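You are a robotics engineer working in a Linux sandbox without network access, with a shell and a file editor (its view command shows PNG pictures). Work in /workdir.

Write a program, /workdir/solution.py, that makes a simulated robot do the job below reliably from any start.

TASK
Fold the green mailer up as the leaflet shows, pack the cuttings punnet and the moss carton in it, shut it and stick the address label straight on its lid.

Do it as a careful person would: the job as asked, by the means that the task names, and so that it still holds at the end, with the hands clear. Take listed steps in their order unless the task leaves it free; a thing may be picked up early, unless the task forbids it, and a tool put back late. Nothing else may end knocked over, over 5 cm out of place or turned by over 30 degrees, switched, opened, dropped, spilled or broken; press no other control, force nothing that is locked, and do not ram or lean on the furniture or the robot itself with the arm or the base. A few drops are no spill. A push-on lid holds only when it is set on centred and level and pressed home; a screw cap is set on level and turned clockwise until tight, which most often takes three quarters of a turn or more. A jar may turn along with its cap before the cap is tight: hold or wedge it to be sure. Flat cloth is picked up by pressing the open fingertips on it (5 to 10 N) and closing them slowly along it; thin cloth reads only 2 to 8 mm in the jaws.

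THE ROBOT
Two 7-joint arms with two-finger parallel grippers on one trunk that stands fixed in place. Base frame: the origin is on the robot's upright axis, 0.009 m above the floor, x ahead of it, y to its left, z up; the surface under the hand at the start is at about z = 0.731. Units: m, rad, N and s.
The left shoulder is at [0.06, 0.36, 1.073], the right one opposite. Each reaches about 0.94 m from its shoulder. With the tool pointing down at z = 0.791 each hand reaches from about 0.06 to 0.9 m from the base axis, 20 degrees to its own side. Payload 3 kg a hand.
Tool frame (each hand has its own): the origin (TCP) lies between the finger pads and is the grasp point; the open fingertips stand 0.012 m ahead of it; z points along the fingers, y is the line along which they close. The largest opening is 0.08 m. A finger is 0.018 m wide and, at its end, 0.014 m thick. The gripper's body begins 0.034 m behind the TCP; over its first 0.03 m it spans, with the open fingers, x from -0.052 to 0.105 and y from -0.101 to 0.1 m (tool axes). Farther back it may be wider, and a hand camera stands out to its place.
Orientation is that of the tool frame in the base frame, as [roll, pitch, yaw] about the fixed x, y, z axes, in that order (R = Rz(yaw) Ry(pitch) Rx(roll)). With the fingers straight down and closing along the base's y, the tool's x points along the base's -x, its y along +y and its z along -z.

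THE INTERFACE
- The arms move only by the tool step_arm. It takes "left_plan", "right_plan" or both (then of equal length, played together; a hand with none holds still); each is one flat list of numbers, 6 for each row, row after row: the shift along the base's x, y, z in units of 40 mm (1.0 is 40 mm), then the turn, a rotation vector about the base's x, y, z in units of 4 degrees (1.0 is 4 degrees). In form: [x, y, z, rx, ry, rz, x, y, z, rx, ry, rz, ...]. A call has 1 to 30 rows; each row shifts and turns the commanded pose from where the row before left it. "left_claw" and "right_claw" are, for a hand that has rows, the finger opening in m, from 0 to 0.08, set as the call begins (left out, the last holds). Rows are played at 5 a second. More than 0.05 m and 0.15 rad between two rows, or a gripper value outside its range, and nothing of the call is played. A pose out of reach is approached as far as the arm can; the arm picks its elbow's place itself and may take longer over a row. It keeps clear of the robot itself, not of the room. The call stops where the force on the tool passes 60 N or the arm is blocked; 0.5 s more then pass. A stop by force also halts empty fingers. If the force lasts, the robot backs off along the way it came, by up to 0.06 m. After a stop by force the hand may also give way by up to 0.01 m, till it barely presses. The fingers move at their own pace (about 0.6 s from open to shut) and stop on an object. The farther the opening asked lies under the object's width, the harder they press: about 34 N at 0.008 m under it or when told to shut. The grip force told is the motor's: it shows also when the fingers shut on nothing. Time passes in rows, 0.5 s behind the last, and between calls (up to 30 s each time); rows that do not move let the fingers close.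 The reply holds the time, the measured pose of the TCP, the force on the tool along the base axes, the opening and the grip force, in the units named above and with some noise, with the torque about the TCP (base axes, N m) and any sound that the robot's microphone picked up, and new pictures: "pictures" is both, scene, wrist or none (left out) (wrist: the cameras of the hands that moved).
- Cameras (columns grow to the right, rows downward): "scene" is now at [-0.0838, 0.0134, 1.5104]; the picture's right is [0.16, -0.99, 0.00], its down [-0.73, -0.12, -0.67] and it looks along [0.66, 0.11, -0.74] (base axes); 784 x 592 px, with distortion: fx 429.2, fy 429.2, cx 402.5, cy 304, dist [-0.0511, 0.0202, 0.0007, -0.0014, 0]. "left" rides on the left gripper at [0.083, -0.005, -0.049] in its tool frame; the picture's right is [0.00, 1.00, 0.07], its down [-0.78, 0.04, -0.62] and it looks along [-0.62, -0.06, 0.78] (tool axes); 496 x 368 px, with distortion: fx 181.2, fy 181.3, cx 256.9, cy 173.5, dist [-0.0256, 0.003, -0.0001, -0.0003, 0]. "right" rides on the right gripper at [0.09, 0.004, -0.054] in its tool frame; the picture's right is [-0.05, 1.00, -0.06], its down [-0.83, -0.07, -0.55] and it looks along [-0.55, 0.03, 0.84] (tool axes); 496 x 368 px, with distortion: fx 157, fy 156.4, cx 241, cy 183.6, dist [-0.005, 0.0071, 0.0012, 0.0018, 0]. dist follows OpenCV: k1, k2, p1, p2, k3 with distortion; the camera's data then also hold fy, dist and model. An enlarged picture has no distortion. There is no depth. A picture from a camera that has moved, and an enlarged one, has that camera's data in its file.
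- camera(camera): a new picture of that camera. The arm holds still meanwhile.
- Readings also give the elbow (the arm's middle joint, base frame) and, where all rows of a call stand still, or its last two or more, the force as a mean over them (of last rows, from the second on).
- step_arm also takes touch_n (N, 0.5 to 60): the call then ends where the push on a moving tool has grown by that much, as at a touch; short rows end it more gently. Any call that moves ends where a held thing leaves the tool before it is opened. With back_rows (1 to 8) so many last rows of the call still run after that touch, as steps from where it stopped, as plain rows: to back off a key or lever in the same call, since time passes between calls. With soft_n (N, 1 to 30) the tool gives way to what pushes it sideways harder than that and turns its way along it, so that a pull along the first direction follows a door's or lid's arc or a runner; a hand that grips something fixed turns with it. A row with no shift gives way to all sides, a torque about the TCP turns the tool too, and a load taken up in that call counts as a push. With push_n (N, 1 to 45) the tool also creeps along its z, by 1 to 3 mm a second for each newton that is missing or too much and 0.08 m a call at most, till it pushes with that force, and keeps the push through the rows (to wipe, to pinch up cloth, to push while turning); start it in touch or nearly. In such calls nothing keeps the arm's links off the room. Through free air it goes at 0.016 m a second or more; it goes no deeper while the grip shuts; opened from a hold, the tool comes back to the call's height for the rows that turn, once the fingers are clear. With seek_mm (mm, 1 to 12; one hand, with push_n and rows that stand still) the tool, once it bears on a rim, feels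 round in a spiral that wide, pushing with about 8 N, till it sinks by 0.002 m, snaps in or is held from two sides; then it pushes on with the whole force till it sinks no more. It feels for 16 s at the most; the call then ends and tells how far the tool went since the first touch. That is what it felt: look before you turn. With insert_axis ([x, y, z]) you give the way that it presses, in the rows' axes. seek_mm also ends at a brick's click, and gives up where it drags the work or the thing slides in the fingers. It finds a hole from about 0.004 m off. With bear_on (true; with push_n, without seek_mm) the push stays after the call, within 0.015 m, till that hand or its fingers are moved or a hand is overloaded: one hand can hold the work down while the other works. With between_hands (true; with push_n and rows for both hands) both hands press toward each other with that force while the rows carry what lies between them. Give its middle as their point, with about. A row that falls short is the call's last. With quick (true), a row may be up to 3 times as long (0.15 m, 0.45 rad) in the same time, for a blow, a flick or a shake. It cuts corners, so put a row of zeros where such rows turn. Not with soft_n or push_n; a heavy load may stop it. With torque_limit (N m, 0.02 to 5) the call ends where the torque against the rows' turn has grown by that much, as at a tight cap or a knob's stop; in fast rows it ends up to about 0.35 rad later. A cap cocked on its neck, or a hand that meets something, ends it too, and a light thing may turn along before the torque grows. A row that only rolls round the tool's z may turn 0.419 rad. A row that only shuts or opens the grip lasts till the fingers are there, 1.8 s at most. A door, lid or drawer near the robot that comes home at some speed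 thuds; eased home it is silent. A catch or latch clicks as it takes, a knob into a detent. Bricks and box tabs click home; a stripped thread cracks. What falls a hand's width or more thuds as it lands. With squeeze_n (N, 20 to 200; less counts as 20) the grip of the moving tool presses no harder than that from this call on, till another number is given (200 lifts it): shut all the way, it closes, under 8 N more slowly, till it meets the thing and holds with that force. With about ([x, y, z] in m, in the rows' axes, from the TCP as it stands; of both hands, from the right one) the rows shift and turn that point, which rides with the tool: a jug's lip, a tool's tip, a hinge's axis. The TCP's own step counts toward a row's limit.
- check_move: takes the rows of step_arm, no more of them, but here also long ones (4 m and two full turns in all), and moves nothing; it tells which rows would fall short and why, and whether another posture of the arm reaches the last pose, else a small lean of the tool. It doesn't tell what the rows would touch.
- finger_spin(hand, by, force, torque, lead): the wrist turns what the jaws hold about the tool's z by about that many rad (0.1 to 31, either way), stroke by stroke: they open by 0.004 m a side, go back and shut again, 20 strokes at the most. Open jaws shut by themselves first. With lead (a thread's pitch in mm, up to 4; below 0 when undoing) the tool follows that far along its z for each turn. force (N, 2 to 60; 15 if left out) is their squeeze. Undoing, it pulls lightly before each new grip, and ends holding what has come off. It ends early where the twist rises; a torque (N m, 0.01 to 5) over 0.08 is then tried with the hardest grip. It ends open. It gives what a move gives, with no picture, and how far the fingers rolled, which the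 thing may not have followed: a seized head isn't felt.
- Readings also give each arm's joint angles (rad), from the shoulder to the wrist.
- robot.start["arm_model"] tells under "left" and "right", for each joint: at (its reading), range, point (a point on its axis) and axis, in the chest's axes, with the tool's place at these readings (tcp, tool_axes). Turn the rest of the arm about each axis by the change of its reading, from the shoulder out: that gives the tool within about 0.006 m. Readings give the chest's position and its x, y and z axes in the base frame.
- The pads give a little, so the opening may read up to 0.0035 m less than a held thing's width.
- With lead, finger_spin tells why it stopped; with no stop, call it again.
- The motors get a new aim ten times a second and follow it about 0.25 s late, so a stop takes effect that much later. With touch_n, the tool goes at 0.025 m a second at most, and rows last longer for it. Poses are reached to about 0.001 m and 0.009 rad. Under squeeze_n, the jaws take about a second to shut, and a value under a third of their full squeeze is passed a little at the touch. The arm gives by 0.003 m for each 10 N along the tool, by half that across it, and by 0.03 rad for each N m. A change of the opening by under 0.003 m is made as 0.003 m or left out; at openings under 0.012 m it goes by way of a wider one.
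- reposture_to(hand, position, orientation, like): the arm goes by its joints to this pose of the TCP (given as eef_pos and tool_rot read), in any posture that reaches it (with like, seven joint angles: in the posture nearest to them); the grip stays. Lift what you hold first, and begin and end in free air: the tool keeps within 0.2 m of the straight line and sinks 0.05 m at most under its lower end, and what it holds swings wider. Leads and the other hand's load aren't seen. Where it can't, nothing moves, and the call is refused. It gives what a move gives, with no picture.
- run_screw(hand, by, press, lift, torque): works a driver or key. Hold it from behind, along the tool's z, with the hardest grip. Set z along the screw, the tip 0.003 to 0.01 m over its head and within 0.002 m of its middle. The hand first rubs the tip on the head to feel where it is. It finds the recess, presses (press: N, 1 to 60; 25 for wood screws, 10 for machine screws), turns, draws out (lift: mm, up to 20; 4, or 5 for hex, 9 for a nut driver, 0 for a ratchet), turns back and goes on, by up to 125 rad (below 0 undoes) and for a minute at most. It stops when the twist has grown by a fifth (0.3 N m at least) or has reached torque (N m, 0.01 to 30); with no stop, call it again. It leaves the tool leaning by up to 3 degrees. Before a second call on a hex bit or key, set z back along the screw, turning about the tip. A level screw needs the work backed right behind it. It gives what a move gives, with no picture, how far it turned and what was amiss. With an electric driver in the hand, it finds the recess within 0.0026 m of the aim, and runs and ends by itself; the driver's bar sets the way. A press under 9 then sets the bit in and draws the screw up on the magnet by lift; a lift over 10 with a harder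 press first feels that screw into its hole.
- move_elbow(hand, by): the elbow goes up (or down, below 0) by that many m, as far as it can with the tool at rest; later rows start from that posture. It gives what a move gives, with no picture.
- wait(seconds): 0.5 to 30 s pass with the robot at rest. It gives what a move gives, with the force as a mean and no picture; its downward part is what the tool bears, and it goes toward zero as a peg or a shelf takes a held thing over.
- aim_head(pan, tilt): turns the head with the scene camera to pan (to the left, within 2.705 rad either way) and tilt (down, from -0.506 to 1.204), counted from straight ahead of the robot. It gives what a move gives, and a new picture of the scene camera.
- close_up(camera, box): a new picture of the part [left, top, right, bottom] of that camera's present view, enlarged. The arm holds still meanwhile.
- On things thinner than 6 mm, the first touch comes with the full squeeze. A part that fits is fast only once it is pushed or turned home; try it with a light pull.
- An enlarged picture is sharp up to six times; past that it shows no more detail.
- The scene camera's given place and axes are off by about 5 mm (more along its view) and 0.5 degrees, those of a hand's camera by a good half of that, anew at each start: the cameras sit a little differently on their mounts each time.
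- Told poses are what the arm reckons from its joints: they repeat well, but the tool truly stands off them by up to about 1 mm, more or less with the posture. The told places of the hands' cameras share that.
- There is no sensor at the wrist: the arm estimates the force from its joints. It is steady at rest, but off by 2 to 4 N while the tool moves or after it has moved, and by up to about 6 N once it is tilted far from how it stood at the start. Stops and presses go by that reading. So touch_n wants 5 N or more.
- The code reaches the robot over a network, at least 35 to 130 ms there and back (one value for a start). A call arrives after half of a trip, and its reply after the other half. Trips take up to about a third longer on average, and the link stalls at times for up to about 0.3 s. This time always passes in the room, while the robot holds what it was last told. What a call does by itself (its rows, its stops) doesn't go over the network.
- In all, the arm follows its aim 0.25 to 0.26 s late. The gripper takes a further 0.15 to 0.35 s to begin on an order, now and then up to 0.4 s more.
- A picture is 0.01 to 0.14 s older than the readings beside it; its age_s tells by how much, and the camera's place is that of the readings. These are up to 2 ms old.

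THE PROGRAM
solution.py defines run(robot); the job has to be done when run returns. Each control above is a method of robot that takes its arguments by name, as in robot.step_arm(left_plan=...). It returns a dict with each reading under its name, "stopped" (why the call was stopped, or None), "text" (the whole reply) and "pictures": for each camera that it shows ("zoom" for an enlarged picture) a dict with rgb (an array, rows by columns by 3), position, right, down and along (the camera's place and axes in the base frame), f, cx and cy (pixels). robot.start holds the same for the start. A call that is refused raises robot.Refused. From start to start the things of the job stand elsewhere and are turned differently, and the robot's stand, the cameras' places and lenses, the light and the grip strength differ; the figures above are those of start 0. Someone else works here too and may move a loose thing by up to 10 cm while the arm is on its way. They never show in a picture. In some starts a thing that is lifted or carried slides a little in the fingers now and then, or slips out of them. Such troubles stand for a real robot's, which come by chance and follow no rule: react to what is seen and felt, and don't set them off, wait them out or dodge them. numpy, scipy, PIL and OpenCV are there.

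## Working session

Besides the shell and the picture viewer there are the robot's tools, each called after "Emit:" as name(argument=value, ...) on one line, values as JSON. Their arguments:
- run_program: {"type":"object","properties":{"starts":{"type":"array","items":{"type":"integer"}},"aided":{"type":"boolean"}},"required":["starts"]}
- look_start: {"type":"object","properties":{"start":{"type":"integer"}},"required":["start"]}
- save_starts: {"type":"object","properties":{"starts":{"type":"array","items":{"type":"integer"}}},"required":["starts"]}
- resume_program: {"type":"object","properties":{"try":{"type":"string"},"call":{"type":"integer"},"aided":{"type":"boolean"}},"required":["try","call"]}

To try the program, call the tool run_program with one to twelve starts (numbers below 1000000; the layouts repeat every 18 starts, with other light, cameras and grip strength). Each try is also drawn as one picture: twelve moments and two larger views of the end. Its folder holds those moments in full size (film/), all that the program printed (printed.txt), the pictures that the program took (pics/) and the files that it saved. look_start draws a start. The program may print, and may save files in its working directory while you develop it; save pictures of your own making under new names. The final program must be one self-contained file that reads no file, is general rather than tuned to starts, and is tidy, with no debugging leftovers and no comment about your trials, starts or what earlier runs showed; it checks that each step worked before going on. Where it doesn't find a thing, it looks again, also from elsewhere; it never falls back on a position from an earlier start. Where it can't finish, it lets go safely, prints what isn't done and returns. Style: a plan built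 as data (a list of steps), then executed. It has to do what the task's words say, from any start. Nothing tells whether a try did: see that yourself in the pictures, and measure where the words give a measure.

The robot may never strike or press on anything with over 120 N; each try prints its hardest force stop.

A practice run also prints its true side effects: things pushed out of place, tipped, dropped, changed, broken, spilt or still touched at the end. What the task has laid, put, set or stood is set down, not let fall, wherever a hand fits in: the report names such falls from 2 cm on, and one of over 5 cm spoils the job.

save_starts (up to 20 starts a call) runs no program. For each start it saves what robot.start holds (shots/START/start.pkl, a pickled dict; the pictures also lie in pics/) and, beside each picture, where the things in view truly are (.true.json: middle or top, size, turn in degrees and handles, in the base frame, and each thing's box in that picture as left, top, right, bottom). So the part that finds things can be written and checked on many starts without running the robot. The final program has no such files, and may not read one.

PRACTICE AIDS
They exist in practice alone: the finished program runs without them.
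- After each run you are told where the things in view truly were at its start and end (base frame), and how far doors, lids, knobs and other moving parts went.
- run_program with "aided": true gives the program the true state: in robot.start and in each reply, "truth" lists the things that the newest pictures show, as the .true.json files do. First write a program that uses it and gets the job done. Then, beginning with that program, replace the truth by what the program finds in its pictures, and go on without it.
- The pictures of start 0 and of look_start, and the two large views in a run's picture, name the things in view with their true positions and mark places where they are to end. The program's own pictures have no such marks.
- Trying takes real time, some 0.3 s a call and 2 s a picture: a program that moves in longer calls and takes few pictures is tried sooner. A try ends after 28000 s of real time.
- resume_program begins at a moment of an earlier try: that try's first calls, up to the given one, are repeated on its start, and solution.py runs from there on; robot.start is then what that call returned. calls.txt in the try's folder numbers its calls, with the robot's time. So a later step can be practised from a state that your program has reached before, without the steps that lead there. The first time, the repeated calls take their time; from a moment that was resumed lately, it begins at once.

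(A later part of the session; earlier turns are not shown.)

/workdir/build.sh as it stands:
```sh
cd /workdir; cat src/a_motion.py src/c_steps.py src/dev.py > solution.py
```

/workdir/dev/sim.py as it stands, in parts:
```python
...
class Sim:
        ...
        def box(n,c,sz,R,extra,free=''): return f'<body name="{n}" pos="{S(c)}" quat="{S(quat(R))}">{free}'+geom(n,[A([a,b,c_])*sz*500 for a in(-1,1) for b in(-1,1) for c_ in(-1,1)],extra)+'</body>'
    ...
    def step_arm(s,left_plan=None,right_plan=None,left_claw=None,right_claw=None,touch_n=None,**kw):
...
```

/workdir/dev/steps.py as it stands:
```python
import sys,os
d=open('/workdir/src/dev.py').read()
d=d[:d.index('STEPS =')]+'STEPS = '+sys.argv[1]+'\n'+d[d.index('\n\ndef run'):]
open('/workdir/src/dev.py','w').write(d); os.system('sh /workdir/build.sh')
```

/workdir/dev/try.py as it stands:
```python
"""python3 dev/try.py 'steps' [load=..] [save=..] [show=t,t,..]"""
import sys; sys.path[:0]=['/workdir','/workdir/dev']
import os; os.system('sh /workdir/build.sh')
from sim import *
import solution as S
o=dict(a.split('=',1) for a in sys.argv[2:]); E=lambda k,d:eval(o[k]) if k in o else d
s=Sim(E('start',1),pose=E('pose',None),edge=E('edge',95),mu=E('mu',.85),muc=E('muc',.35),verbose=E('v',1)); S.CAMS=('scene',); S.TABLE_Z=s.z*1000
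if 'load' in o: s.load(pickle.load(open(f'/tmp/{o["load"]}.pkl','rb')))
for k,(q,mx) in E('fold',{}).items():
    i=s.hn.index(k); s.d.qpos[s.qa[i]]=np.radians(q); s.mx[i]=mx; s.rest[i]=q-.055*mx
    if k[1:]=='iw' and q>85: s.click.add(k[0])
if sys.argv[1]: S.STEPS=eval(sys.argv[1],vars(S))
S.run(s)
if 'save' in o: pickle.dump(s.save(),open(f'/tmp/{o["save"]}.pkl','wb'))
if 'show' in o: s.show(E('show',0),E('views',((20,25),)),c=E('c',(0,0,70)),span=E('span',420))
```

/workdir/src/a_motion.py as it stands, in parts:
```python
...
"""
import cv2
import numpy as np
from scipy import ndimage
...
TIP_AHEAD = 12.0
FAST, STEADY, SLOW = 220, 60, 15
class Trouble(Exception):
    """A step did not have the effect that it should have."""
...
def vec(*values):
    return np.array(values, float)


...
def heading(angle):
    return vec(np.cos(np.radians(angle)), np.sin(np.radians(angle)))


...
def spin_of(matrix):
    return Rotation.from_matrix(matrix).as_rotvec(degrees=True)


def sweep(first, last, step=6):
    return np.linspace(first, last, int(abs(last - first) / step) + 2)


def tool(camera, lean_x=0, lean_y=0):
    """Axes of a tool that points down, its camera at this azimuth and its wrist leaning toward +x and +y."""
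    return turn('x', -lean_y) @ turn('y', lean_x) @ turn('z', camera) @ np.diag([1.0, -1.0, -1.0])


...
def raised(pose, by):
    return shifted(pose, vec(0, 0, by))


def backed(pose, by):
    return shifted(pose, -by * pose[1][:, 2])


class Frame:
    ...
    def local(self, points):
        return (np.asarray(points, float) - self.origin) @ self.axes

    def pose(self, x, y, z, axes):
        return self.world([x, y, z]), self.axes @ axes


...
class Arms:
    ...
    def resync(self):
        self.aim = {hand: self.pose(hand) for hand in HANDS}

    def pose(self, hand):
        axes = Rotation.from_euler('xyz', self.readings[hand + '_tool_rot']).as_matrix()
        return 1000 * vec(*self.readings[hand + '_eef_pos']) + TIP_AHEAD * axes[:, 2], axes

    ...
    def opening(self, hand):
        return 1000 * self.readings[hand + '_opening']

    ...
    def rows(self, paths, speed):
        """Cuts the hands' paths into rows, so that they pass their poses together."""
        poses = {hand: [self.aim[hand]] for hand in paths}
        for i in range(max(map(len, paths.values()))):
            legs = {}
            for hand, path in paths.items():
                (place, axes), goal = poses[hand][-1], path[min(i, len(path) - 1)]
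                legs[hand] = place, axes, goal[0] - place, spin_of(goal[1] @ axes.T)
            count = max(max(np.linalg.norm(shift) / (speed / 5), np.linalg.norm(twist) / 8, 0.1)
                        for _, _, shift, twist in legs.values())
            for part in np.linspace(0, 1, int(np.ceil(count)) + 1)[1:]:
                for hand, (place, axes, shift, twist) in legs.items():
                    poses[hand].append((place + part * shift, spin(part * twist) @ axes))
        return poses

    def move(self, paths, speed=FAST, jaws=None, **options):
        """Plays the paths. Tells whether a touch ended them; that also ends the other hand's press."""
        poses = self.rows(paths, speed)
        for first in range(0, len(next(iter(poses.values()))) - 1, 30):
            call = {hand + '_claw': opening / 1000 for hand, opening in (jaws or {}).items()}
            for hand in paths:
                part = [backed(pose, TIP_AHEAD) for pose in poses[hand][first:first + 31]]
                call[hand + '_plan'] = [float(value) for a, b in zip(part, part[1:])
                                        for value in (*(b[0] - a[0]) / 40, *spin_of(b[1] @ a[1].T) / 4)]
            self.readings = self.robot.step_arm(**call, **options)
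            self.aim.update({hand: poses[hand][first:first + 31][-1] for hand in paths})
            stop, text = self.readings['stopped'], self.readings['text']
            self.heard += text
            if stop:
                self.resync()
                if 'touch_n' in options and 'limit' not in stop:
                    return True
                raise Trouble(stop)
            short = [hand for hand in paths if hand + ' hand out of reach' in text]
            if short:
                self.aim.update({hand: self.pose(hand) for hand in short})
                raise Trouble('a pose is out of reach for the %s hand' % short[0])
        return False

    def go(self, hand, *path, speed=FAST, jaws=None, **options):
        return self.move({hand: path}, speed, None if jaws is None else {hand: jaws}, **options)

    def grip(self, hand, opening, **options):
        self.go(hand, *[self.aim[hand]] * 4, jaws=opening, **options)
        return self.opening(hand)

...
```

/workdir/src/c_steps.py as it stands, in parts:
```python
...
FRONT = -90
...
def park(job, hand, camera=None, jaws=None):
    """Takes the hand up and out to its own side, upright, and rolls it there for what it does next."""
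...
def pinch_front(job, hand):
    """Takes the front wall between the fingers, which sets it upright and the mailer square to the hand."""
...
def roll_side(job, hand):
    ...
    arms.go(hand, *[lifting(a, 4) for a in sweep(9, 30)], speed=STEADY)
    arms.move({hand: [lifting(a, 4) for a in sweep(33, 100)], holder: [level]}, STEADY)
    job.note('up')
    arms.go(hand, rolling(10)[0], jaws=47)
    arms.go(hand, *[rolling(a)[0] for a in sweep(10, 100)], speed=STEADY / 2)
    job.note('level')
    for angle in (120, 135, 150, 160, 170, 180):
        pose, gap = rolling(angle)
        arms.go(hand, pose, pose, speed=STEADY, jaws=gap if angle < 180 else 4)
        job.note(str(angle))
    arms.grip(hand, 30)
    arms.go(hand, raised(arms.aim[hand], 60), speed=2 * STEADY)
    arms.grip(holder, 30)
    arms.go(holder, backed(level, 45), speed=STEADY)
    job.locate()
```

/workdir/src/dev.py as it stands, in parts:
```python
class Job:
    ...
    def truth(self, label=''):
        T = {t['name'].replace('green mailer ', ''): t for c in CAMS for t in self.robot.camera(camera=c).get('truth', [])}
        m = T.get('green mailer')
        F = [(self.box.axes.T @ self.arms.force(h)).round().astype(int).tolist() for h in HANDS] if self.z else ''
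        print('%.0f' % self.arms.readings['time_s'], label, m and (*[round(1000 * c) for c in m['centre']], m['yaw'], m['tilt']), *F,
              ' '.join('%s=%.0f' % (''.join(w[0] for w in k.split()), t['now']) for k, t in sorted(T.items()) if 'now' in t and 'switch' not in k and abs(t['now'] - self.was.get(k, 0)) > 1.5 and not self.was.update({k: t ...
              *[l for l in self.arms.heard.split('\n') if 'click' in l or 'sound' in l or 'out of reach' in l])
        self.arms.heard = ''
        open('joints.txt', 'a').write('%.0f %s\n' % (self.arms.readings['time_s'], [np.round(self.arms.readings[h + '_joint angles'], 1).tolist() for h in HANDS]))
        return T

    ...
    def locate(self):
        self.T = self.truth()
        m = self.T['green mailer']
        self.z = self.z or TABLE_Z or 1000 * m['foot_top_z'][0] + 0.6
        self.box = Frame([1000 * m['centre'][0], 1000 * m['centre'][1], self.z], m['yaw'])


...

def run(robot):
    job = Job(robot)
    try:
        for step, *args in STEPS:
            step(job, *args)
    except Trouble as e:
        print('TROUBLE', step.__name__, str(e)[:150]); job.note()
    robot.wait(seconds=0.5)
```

View /tmp/a.png

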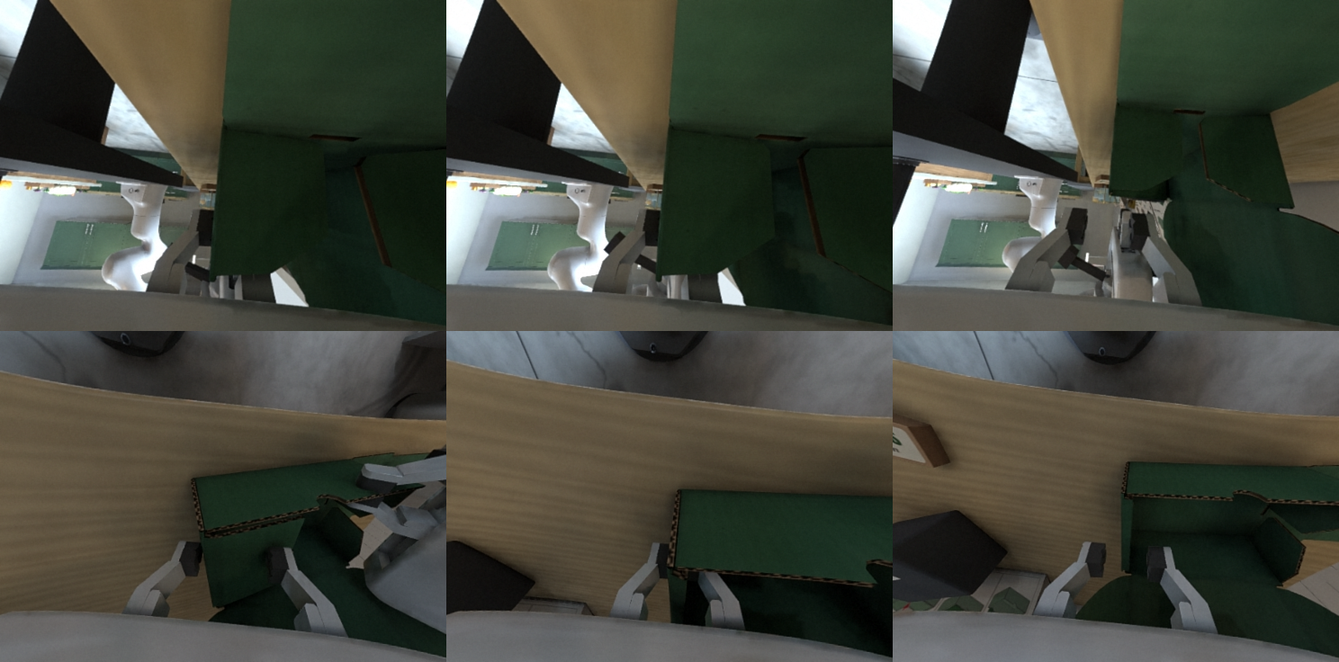

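```bash
cd /workdir
python3 - <<'E'
d=open('src/dev.py').read()
d=d.replace("if 'click' in l or 'sound' in l or 'out of reach' in l])","if l and not l.startswith(('left_', 'right_', 'time', 'chest', 'head')) and (l[:12] not in self.was or 'ound' in l or 'reach' in l) and not self.was.update({l[:12]: 0})])")
open('src/dev.py','w').write(d)
s=open('src/c_steps.py').read()
s=s.replace("gap if angle < 180 else 4","gap if angle < 180 else 9")
open('src/c_steps.py','w').write(s)
s=open('src/a_motion.py').read()
s=s.replace("self.heard += text","self.heard += text + '\\n'")
open('src/a_motion.py','w').write(s)
E
python3 dev/steps.py "[(roll_side,'left'),(park,'left'),(park,'right')]"; python3 dev/try.py "[(park,'right'),(park,'left')]+STEPS" load=c save=d | cut -c1-170; tail -1 runs/025_start1/calls.txt
```

```text
   [  ]
48  (485, 149, 737, -100.1, 0) bw=79 fw=88 lbe=86 lfe=95 rbe=90 rfe=89 riw=90 row=89 rwt=85
   [ rfe/row:1 rfe/riw:4 rbe/rwt:83 rbe/riw:8 rfe/rwt:1 Rf/fw:87 ]
67  (485, 149, 737, -100.1, 0) [0, 0, 0] [0, 4, 2] bw=86 rwt=90 stop
   [ Rf/fw:96 rbe/rwt:2 Rbody/rwt:3 ]
70 tilted (485, 147, 742, -100.0, 3) [0, 0, 0] [1, 0, 0] 
   [ Rf/fw:76 rbe/row:0 rbe/rwt:3 Rbody/rwt:8 Lf/liw:8 lbe/low:2 lfe/low:3 ]
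77 up (485, 148, 738, -100.2, 2) [-3, 1, 1] [3, -1, -1] lbe=90 liw=16 low=91 lwt=20
   [ Rf/fw:71 lfe/low:3 rbe/rwt:2 lbe/low:4 Lf/liw:4 Rbody/rwt:4 ]
82 level (485, 148, 738, -100.1, 1) [0, -1, 3] [-2, 1, 0] liw=19 lwt=76
   [ Rf/fw:68 rbe/rwt:1 lbe/low:2 Rbody/rwt:4 Lf/liw:4 Lf/low:4 lbe/lwt:5 lfe/lwt:2 ]
83 120 (485, 148, 738, -100.1, 1) [0, 0, 3] [0, 0, -3] liw=21 lwt=92
   [ Rf/fw:68 lfe/lwt:6 rbe/rwt:1 lbe/lwt:12 Rbody/rwt:2 Lf/liw:5 lbe/low:1 Lf/low:6 (0.027, 'side-/side+') ]
84 135 (485, 148, 738, -100.1, 1) [1, -1, 3] [0, 1, -2] lfe=92 liw=34 lwt=95
   [ Rf/fw:66 lfe/lwt:6 lbe/low:2 lbe/lwt:9 Rbody/rwt:3 Lf/low:7 Lf/liw:5 (0.026, 'body/cam') ]
85 150 (485, 148, 738, -100.1, 1) [1, 0, 4] [-1, 0, -2] liw=52
   [ Rf/fw:69 lfe/lwt:3 lbe/low:1 lbe/lwt:9 Rbody/rwt:3 Lf/low:6 Lf/liw:4 (0.026, 'body/cam') ]
86 160 (485, 148, 738, -100.1, 1) [0, 0, 4] [0, 0, -2] liw=64 lwt=94
   [ Rf/fw:69 lfe/lwt:4 lbe/low:1 lbe/lwt:7 Rbody/rwt:4 Lf/low:6 Lf/liw:4 (0.027, 'body/cam') ]
87 170 (485, 148, 738, -100.1, 1) [0, 0, 3] [0, 0, -2] liw=75
   [ Rf/fw:68 lfe/lwt:2 lbe/low:1 lbe/lwt:5 Rbody/rwt:3 Lf/low:4 Lf/liw:5 lfe/liw:1 lbe/liw:1 rbe/rwt:0 (0.027, 'body/cam') ]
88 180 (485, 148, 738, -100.0, 1) [2, 0, 0] [-3, 2, 0] lfe=90 liw=90 lwt=90 sound: a click
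   [ Rf/fw:81 lfe/liw:1 rbe/row:0 rbe/rwt:1 lbe/low:0 lbe/lwt:1 lbe/liw:1 Lf/low:3 Lf/liw:5 Rbody/rwt:4 rfe/rwt:0 lfe/lwt:0 (0.025, 'body/cam') ]
93  (484, 149, 737, -100.0, 0) [0, 0, 0] [0, 0, 0] fw=86
217 366.9 s wait
```

Emit:
resume_program(try="025_start1", call=217, aided=true)

```text
start 1: the program ran to its end; ended at 407 s after 44 calls; force stops 0; side effects: pk box front is still touched; pk box left side is still touched; pk box left inner is still touched; picture: runs/026_start1/film.png
truly, at the start (base frame, m): green mailer middle [0.487, 0.145, 0.736], turned -99.0 degrees; cuttings punnet middle [0.497, -0.423, 0.746], turned -39.0 degrees; green mailer inside top [0.491, 0.144, 0.738], turned -99.0 degrees; moss carton middle [0.371, -0.183, 0.743], turned 68.0 degrees; address label middle [0.491, -0.254, 0.81], turned -81.0 degrees; label feeder middle [0.536, -0.247, 0.772], turned -81.0 degrees; mailer leaflet middle [0.689, -0.357, 0.876], turned -103.0 degrees; light switch rocker middle [0.873, 0.11, 1.188], turned to 7.0 degrees (shut -7.0, open 7.0); green mailer right inner wall middle [0.457, -0.042, 0.736], turned to -0.0 degrees (shut 90.0, open 0.0); green mailer back wall middle [0.57, 0.131, 0.736], turned to -0.0 degrees (shut 90.0, open 0.0); green mailer left back ear middle [0.585, 0.238, 0.736], turned to 0.0 degrees (shut 90.0, open 0.0); green mailer lid middle [0.65, 0.118, 0.736], turned to -0.0 degrees (shut 90.0, open 0.0); green mailer left lid wing middle [0.666, 0.217, 0.736], turned to 0.0 degrees (shut 90.0, open 0.0); green mailer right wall top middle [0.463, -0.008, 0.736], turned to -0.0 degrees (shut 90.0, open 0.0); clear pane middle [0.295, -0.527, 0.793], turned -138.0 degrees; green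 mailer left outer wall middle [0.507, 0.263, 0.736], turned to -0.0 degrees (shut 90.0, open 0.0)
truly, at the end (base frame, m): green mailer middle [0.488, 0.146, 0.736], turned -97.0 degrees; cuttings punnet middle [0.497, -0.423, 0.746], turned -39.0 degrees; green mailer inside top [0.492, 0.145, 0.738], turned -97.0 degrees; moss carton middle [0.371, -0.183, 0.743], turned 68.0 degrees; address label middle [0.491, -0.254, 0.81], turned -81.0 degrees; green mailer left front ear middle [0.469, 0.232, 0.766], turned to 95.4 degrees (shut 90.0, open 0.0); green mailer left inner wall middle [0.496, 0.211, 0.773], turned to 54.2 degrees (shut 90.0, open 0.0); green mailer left outer wall middle [0.499, 0.234, 0.768], turned to 90.1 degrees (shut 90.0, open 0.0); green mailer left wall top middle [0.498, 0.23, 0.799], turned to 94.0 degrees (shut 90.0, open 0.0); green mailer front wall middle [0.437, 0.152, 0.768], turned to 89.7 degrees (shut 90.0, open 0.0); green mailer right wall top middle [0.478, 0.062, 0.801], turned to 76.5 degrees (shut 90.0, open 0.0); green mailer right inner wall middle [0.478, 0.065, 0.771], turned to 102.7 degrees (shut 90.0, open 0.0); green mailer right outer wall middle [0.477, 0.058, 0.768], turned to 89.7 degrees (shut 90.0, open 0.0); green mailer right back ear middle [0.509, 0.058, 0.769], turned to 89.4 degrees (shut 90.0, open 0.0); green mailer back wall middle [0.542, 0.139, 0.768], turned to 84.8 degrees (shut 90.0, open 0.0); green mailer lid middle [0.549, 0.139, 0.849], turned to 0.4 degrees (shut 90.0, open 0.0)
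truly, parts that move: light switch rocker turns from -7 (shut) to 7 (open) degrees: 7 at the start, 7 to 7 on the way, 7 at the end; green mailer right inner wall turns from 90 (shut) to 0 (open) degrees: -0 at the start, -0 to 109.7 on the way, 102.7 at the end; green mailer back wall turns from 90 (shut) to 0 (open) degrees: -0 at the start, -0 to 85.3 on the way, 84.8 at the end; green mailer left back ear turns from 90 (shut) to 0 (open) degrees: 0 at the start, 0 to 92.2 on the way, 92.1 at the end; green mailer lid turns from 90 (shut) to 0 (open) degrees: -0 at the start, -0 to 1.5 on the way, 0.4 at the end; green mailer left lid wing turns from 90 (shut) to 0 (open) degrees: 0 at the start, 0 to 0.1 on the way, 0.1 at the end; green mailer right wall top turns from 90 (shut) to 0 (open) degrees: -0 at the start, -0.4 to 93.2 on the way, 76.5 at the end; green mailer left outer wall turns from 90 (shut) to 0 (open) degrees: -0 at the start, -0 to 90.6 on the way, 90.1 at the end
368  (488, 147, 736, -97.0, 0) lbe=90 rbe=89 riw=103 row=90 rwt=76
382  (488, 147, 736, -97.0, 0) [2, -1, 1] [-1, 3, 3] bw=84 fw=90 lfe=97 rfe=90 left joints allow a turn about the tool's z of: [1.92, -3.84] right joints allow a turn about the tool's z of: [2.967, -2.793]
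386 tilted (488, 147, 743, -97.0, 4) [1, 0, 1] [-1, 3, 4] 
394 up (489, 147, 737, -97.0, 0) [-3, -2, 1] [2, 2, 4] lbe=92 liw=13 low=91 lwt=26
400 level (488, 147, 737, -97.0, 0) [-2, 0, 3] [2, 3, 4] lwt=79
402 120 (488, 146, 736, -97.0, 0) [-2, -1, 6] [2, 2, 4] liw=20 lwt=92
403 135 (488, 147, 736, -97.0, 0) [-2, -2, 7] [2, 2, 4] liw=35
TROUBLE roll_side stopped in row 2 (left hand): the held thing left the tool; the commanded pose is now the measured one
405  (488, 146, 736, -97.0, 0) [-2, -1, 1] [1, 4, 2] liw=54 lwt=94 stopped in row 2 (left hand): the held thing left the tool; the commanded pose is now the measured one
```

```bash
cd /workdir
python3 - <<'E'
s=open('src/a_motion.py').read()
a=s.index('    def move'); b=s.index('    def go')
s=s[:a]+'''    def move(self, paths, speed=FAST, jaws=None, carrying=False, **options):
        """Plays the paths. Tells whether a touch ended them; any stop also ends the other hand's press."""
        while any(paths.values()):
            poses = self.rows(paths, speed)
            call = {hand + '_claw': opening / 1000 for hand, opening in (jaws or {}).items()}
            for hand in paths:
                part = [backed(pose, TIP_AHEAD) for pose in poses[hand][:31]]
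                call[hand + '_plan'] = [float(value) for a, b in zip(part, part[1:])
                                        for value in (*(b[0] - a[0]) / 40, *spin_of(b[1] @ a[1].T) / 4)]
            self.readings = self.robot.step_arm(**call, **options)
            self.aim.update({hand: poses[hand][:31][-1] for hand in paths})
            stop, text, played = self.readings['stopped'], self.readings['text'], 31
            self.heard += text + '\\n'
            if stop:
                self.resync()
                if 'left the tool' in stop and not carrying:
                    row = re.search(r'row (\\d+)', stop)
                    played = int(row.group(1)) if row else len(part) - 1
                elif 'touch_n' in options and 'limit' not in stop and 'left the tool' not in stop:
                    return True
                else:
                    raise Trouble(stop)
            short = [hand for hand in paths if hand + ' hand out of reach' in text]
            if short:
                self.aim.update({hand: self.pose(hand) for hand in short})
                raise Trouble('a pose is out of reach for the %s hand' % short[0])
            paths = {hand: poses[hand][played:] for hand in paths}
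        return False

'''+s[b:]
s=s.replace("import cv2\n","import re\n\nimport cv2\n").replace("int(np.ceil(count)) + 1","int(np.ceil(count - 1e-6)) + 1")
open('src/a_motion.py','w').write(s)
E
cat > src/x_test.py <<'E'


def test_back(job):
    arms = job.arms
    park(job, 'left', FRONT, jaws=0)
    pinch_front(job, 'right')
    job.locate()
    at = lambda a: job.box.pose(-30, *(vec(57 - 11, 64) + 140 * heading(90 - a)), tool(FRONT, 0, -15))
    at = lambda a: job.box.pose(-30, *(vec(57 - 11, 66) + 145 * heading(90 - a)), tool(FRONT))
    arms.go('left', raised(arms.aim['left'], 110), raised(at(-5), 50), at(-5))
    for a in (20, 35, 50, 65, 80, 90):
        hit = arms.go('left', at(a - 7), at(a), speed=25, touch_n=6)
        job.note(str(a))
        if hit or job.T.get('back wall', {'now': 90})['now'] < 72:
            break
    arms.go('left', *map(at, sweep(a - 10, -5)), raised(at(-5), 50), speed=STEADY)
    job.note()
E
echo 'cd /workdir; cat src/a_motion.py src/c_steps.py src/x_test.py src/dev.py > solution.py' > build.sh
python3 dev/steps.py "[(roll_side,'left'),(park,'left'),(park,'right'),(test_back,)]"; python3 dev/try.py "[(test_back,)]" load=d | cut -c1-170 | tail -8
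```

```text
   [ Rf/fw:67 Lf/tf:1 rbe/rwt:4 lbe/lwt:4 Rbody/rwt:6 ]
125 65 (484, 149, 739, -100.0, 2) [0, 0, 1] [0, -1, 0] l=-56
   [ Rf/fw:67 Lf/tf:1 rbe/rwt:4 lbe/lwt:4 Rbody/rwt:6 ]
127 80 (484, 149, 739, -100.0, 2) [0, 0, 1] [1, -1, 0] l=-71
   [ Rf/fw:67 Lf/tf:1 rbe/rwt:4 lbe/lwt:4 Rbody/rwt:6 ]
129 90 (483, 149, 739, -100.0, 2) [-1, 0, 1] [1, 0, 0] l=-82
   [ Rf/fw:75 Lf/tf:1 rbe/row:0 rbe/rwt:7 lbe/lwt:4 Rbody/rwt:7 (0.009, 'body/side+') ]
137  (484, 150, 740, -100.0, 2) [0, 0, 0] [0, 0, -1] l=-72 tf=-1
```

Emit:
resume_program(try="025_start1", call=217, aided=true)

```text
start 1: the program ran to its end; ended at 473 s after 109 calls; force stops 0; side effects: pk box front is still touched; picture: runs/027_start1/film.png
truly, at the start (base frame, m): green mailer middle [0.487, 0.145, 0.736], turned -99.0 degrees; cuttings punnet middle [0.497, -0.423, 0.746], turned -39.0 degrees; green mailer inside top [0.491, 0.144, 0.738], turned -99.0 degrees; moss carton middle [0.371, -0.183, 0.743], turned 68.0 degrees; address label middle [0.491, -0.254, 0.81], turned -81.0 degrees; label feeder middle [0.536, -0.247, 0.772], turned -81.0 degrees; mailer leaflet middle [0.689, -0.357, 0.876], turned -103.0 degrees; light switch rocker middle [0.873, 0.11, 1.188], turned to 7.0 degrees (shut -7.0, open 7.0); green mailer right inner wall middle [0.457, -0.042, 0.736], turned to -0.0 degrees (shut 90.0, open 0.0); green mailer back wall middle [0.57, 0.131, 0.736], turned to -0.0 degrees (shut 90.0, open 0.0); green mailer left back ear middle [0.585, 0.238, 0.736], turned to 0.0 degrees (shut 90.0, open 0.0); green mailer lid middle [0.65, 0.118, 0.736], turned to -0.0 degrees (shut 90.0, open 0.0); green mailer left lid wing middle [0.666, 0.217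, 0.736], turned to 0.0 degrees (shut 90.0, open 0.0); green mailer right wall top middle [0.463, -0.008, 0.736], turned to -0.0 degrees (shut 90.0, open 0.0); clear pane middle [0.295, -0.527, 0.793], turned -138.0 degrees; green mailer left outer wall middle [0.507, 0.263, 0.736], turned to -0.0 degrees (shut 90.0, open 0.0)
truly, at the end (base frame, m): green mailer middle [0.488, 0.147, 0.736], turned -97.0 degrees; cuttings punnet middle [0.497, -0.423, 0.746], turned -39.0 degrees; green mailer inside top [0.492, 0.146, 0.738], turned -97.0 degrees; moss carton middle [0.371, -0.183, 0.743], turned 68.0 degrees; address label middle [0.491, -0.254, 0.81], turned -81.0 degrees; green mailer front wall middle [0.437, 0.153, 0.767], turned to 90.0 degrees (shut 90.0, open 0.0); green mailer right wall top middle [0.478, 0.062, 0.8], turned to 75.4 degrees (shut 90.0, open 0.0); green mailer right inner wall middle [0.478, 0.066, 0.77], turned to 103.7 degrees (shut 90.0, open 0.0); green mailer right outer wall middle [0.477, 0.059, 0.768], turned to 89.7 degrees (shut 90.0, open 0.0); green mailer back wall middle [0.544, 0.14, 0.768], turned to 81.3 degrees (shut 90.0, open 0.0); green mailer left front ear middle [0.469, 0.235, 0.766], turned to 89.1 degrees (shut 90.0, open 0.0); green mailer left inner wall middle [0.499, 0.242, 0.801], turned to 55.7 degrees (shut 90.0, open 0.0); green mailer left back ear middle [0.531, 0.228, 0.769], turned to 88.1 degrees (shut 90.0, open 0.0); green mailer lid middle [0.587, 0.135, 0.83], turned to -41.9 degrees (shut 90.0, open 0.0); green mailer right lid wing middle [0.575, 0.035, 0.83], turned to -0.7 degrees (shut 90.0, open 0.0); green mailer left outer wall middle [0.501, 0.254, 0.761], turned to 51.6 degrees (shut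 90.0, open 0.0)
truly, parts that move: light switch rocker turns from -7 (shut) to 7 (open) degrees: 7 at the start, 7 to 7 on the way, 7 at the end; green mailer right inner wall turns from 90 (shut) to 0 (open) degrees: -0 at the start, -0 to 103.7 on the way, 103.7 at the end; green mailer back wall turns from 90 (shut) to 0 (open) degrees: -0 at the start, -0 to 86 on the way, 81.3 at the end; green mailer left back ear turns from 90 (shut) to 0 (open) degrees: 0 at the start, 0 to 92.3 on the way, 88.1 at the end; green mailer lid turns from 90 (shut) to 0 (open) degrees: -0 at the start, -79.2 to 0.4 on the way, -41.9 at the end; green mailer left lid wing turns from 90 (shut) to 0 (open) degrees: 0 at the start, 0 to 0.1 on the way, 0.1 at the end; green mailer right wall top turns from 90 (shut) to 0 (open) degrees: -0 at the start, -0 to 76.6 on the way, 75.4 at the end; green mailer left outer wall turns from 90 (shut) to 0 (open) degrees: -0 at the start, -0 to 90.6 on the way, 51.6 at the end
368  (488, 147, 736, -97.0, 0) lbe=90 rbe=89 riw=103 row=90 rwt=76
382  (488, 147, 736, -97.0, 0) [1, 0, 1] [-1, 3, 3] bw=84 fw=90 lfe=97 rfe=90 left joints allow a turn about the tool's z of: [1.92, -3.84] right joints allow a turn about the tool's z of: [2.967, -2.793]
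386 tilted (488, 147, 743, -97.0, 4) [1, 0, 0] [-1, 2, 5] 
394 up (488, 146, 737, -97.0, 0) [-2, -2, 1] [1, 3, 4] lbe=92 liw=13 low=91 lwt=25
399 level (488, 147, 737, -97.0, 0) [-3, -4, 3] [1, 3, 3] lwt=79
401 120 (488, 146, 737, -97.0, 0) [-3, -1, 5] [2, 4, 2] liw=19 lwt=93
403 135 (488, 146, 736, -97.0, 0) [-2, -2, 4] [4, 3, 2] liw=34
405 150 (488, 146, 736, -97.0, 0) [-3, -2, 6] [5, 4, 3] liw=52 lwt=96
408 160 (488, 146, 737, -97.0, 0) [-1, -1, 1] [1, 3, 2] lfe=94 liw=61 lwt=98 stopped in row 2 (left hand): the held thing left the tool; the commanded pose is now the measured one
410 170 (488, 147, 736, -97.0, 0) [1, 0, 5] [-2, 3, 1] bw=86 lfe=89 liw=65
412 180 (488, 147, 736, -97.0, 0) [1, 0, 11] [-2, 4, 1] liw=105 lwt=70
419  (488, 147, 736, -97.0, 0) [1, 1, 0] [0, 4, 3] lbe=88 liw=56 low=52 lwt=57
442  (488, 147, 736, -97.0, 0) [1, 0, 0] [0, 3, 3] 
448 20 (488, 146, 736, -97.0, 0) [1, -1, 0] [1, 5, 3] bw=81 l=-8 tf=-2
451 35 (488, 146, 737, -97.0, 0) [2, -2, 1] [1, 4, 5] l=-22 tf=-4
454 50 (488, 146, 736, -97.0, 0) [1, 0, 2] [0, 4, 4] l=-37
457 65 (488, 146, 736, -97.0, 0) [0, 0, 2] [0, 3, 4] l=-52
460 80 (488, 147, 736, -97.0, 0) [0, 0, 4] [-1, 4, 4] l=-68
462 90 (488, 147, 736, -97.0, 0) [0, 0, 2] [1, 3, 4] l=-79
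471  (488, 147, 736, -97.0, 0) [0, 0, 0] [1, 3, 3] l=-42 tf=-2
```

```bash
cd /workdir && awk '$2>408 && $2<413' runs/027_start1/calls.txt
cat > src/x_test.py <<'E'


def test_latch(job):
    arms, hand = job.arms, 'left'
    pose = job.box.pose(-84.5, -20, 27, tool(FRONT))
    for g in (9, 7, 5, 0):
        arms.go(hand, pose, pose, pose, speed=SLOW, jaws=g)
        job.note('g%d %.1f %s' % (g, arms.opening(hand), arms.readings['left_grasp_force']))
    for d in (4, 8, 0):
        arms.go(hand, raised(pose, -d), speed=SLOW)
        job.note('d%d %s' % (d, job.box.local(arms.pose(hand)[0]).round(1)))
    arms.grip(hand, 30)
    job.note('open')
    arms.go(hand, raised(pose, 60))
    arms.grip(hand, 0)
    arms.go(hand, raised(pose, 45))
    arms.go(hand, raised(pose, 34), speed=SLOW)
    job.note('press')
    arms.go(hand, raised(pose, 60))
    arms.grip('right', 30)
    arms.go('right', backed(arms.aim['right'], 45), speed=STEADY)
    job.note('free')
E
python3 - <<'E'
d=open('src/dev.py').read()
d=d.replace("""def run(robot):
""","""class Listen:
    def __init__(self, robot):
        self.r = robot

    def __getattr__(self, name):
        f = getattr(self.r, name)
        if name in ('start', 'Refused'):
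            return f

        def call(**kw):
            r = f(**kw)
            for l in r.get('text', '').split('\\n'):
                if re.search('click|sound|thud|crack|heard|out of reach|stopped', l):
                    print('  >', l[:110])
            return r
        return call


def run(robot):
    robot = Listen(robot)
""")
a=d.index("              *[l for l in self.arms.heard"); b=d.index("        self.arms.heard = ''")
d=d[:a].rstrip().rstrip(',')+')\n'+d[b:]
d=d.replace("STEPS =","STEPS_OLD =",1).replace("\n\ndef run(robot):","\n\nSTEPS = []\n\n\ndef run(robot):")
import re
d=re.sub("STEPS_OLD =.*\n","",d)
open('src/dev.py','w').write(d)
E
python3 dev/steps.py "[(test_latch,),(park,'left'),(park,'right')]"; python3 -c "import solution"
```

```text
265 408.1 s camera
266 409.7 s step_arm
267 409.8 s camera
268 409.9 s camera
269 410.1 s camera
270 411.7 s step_arm
271 411.8 s camera
272 412.0 s camera
273 412.1 s camera
```

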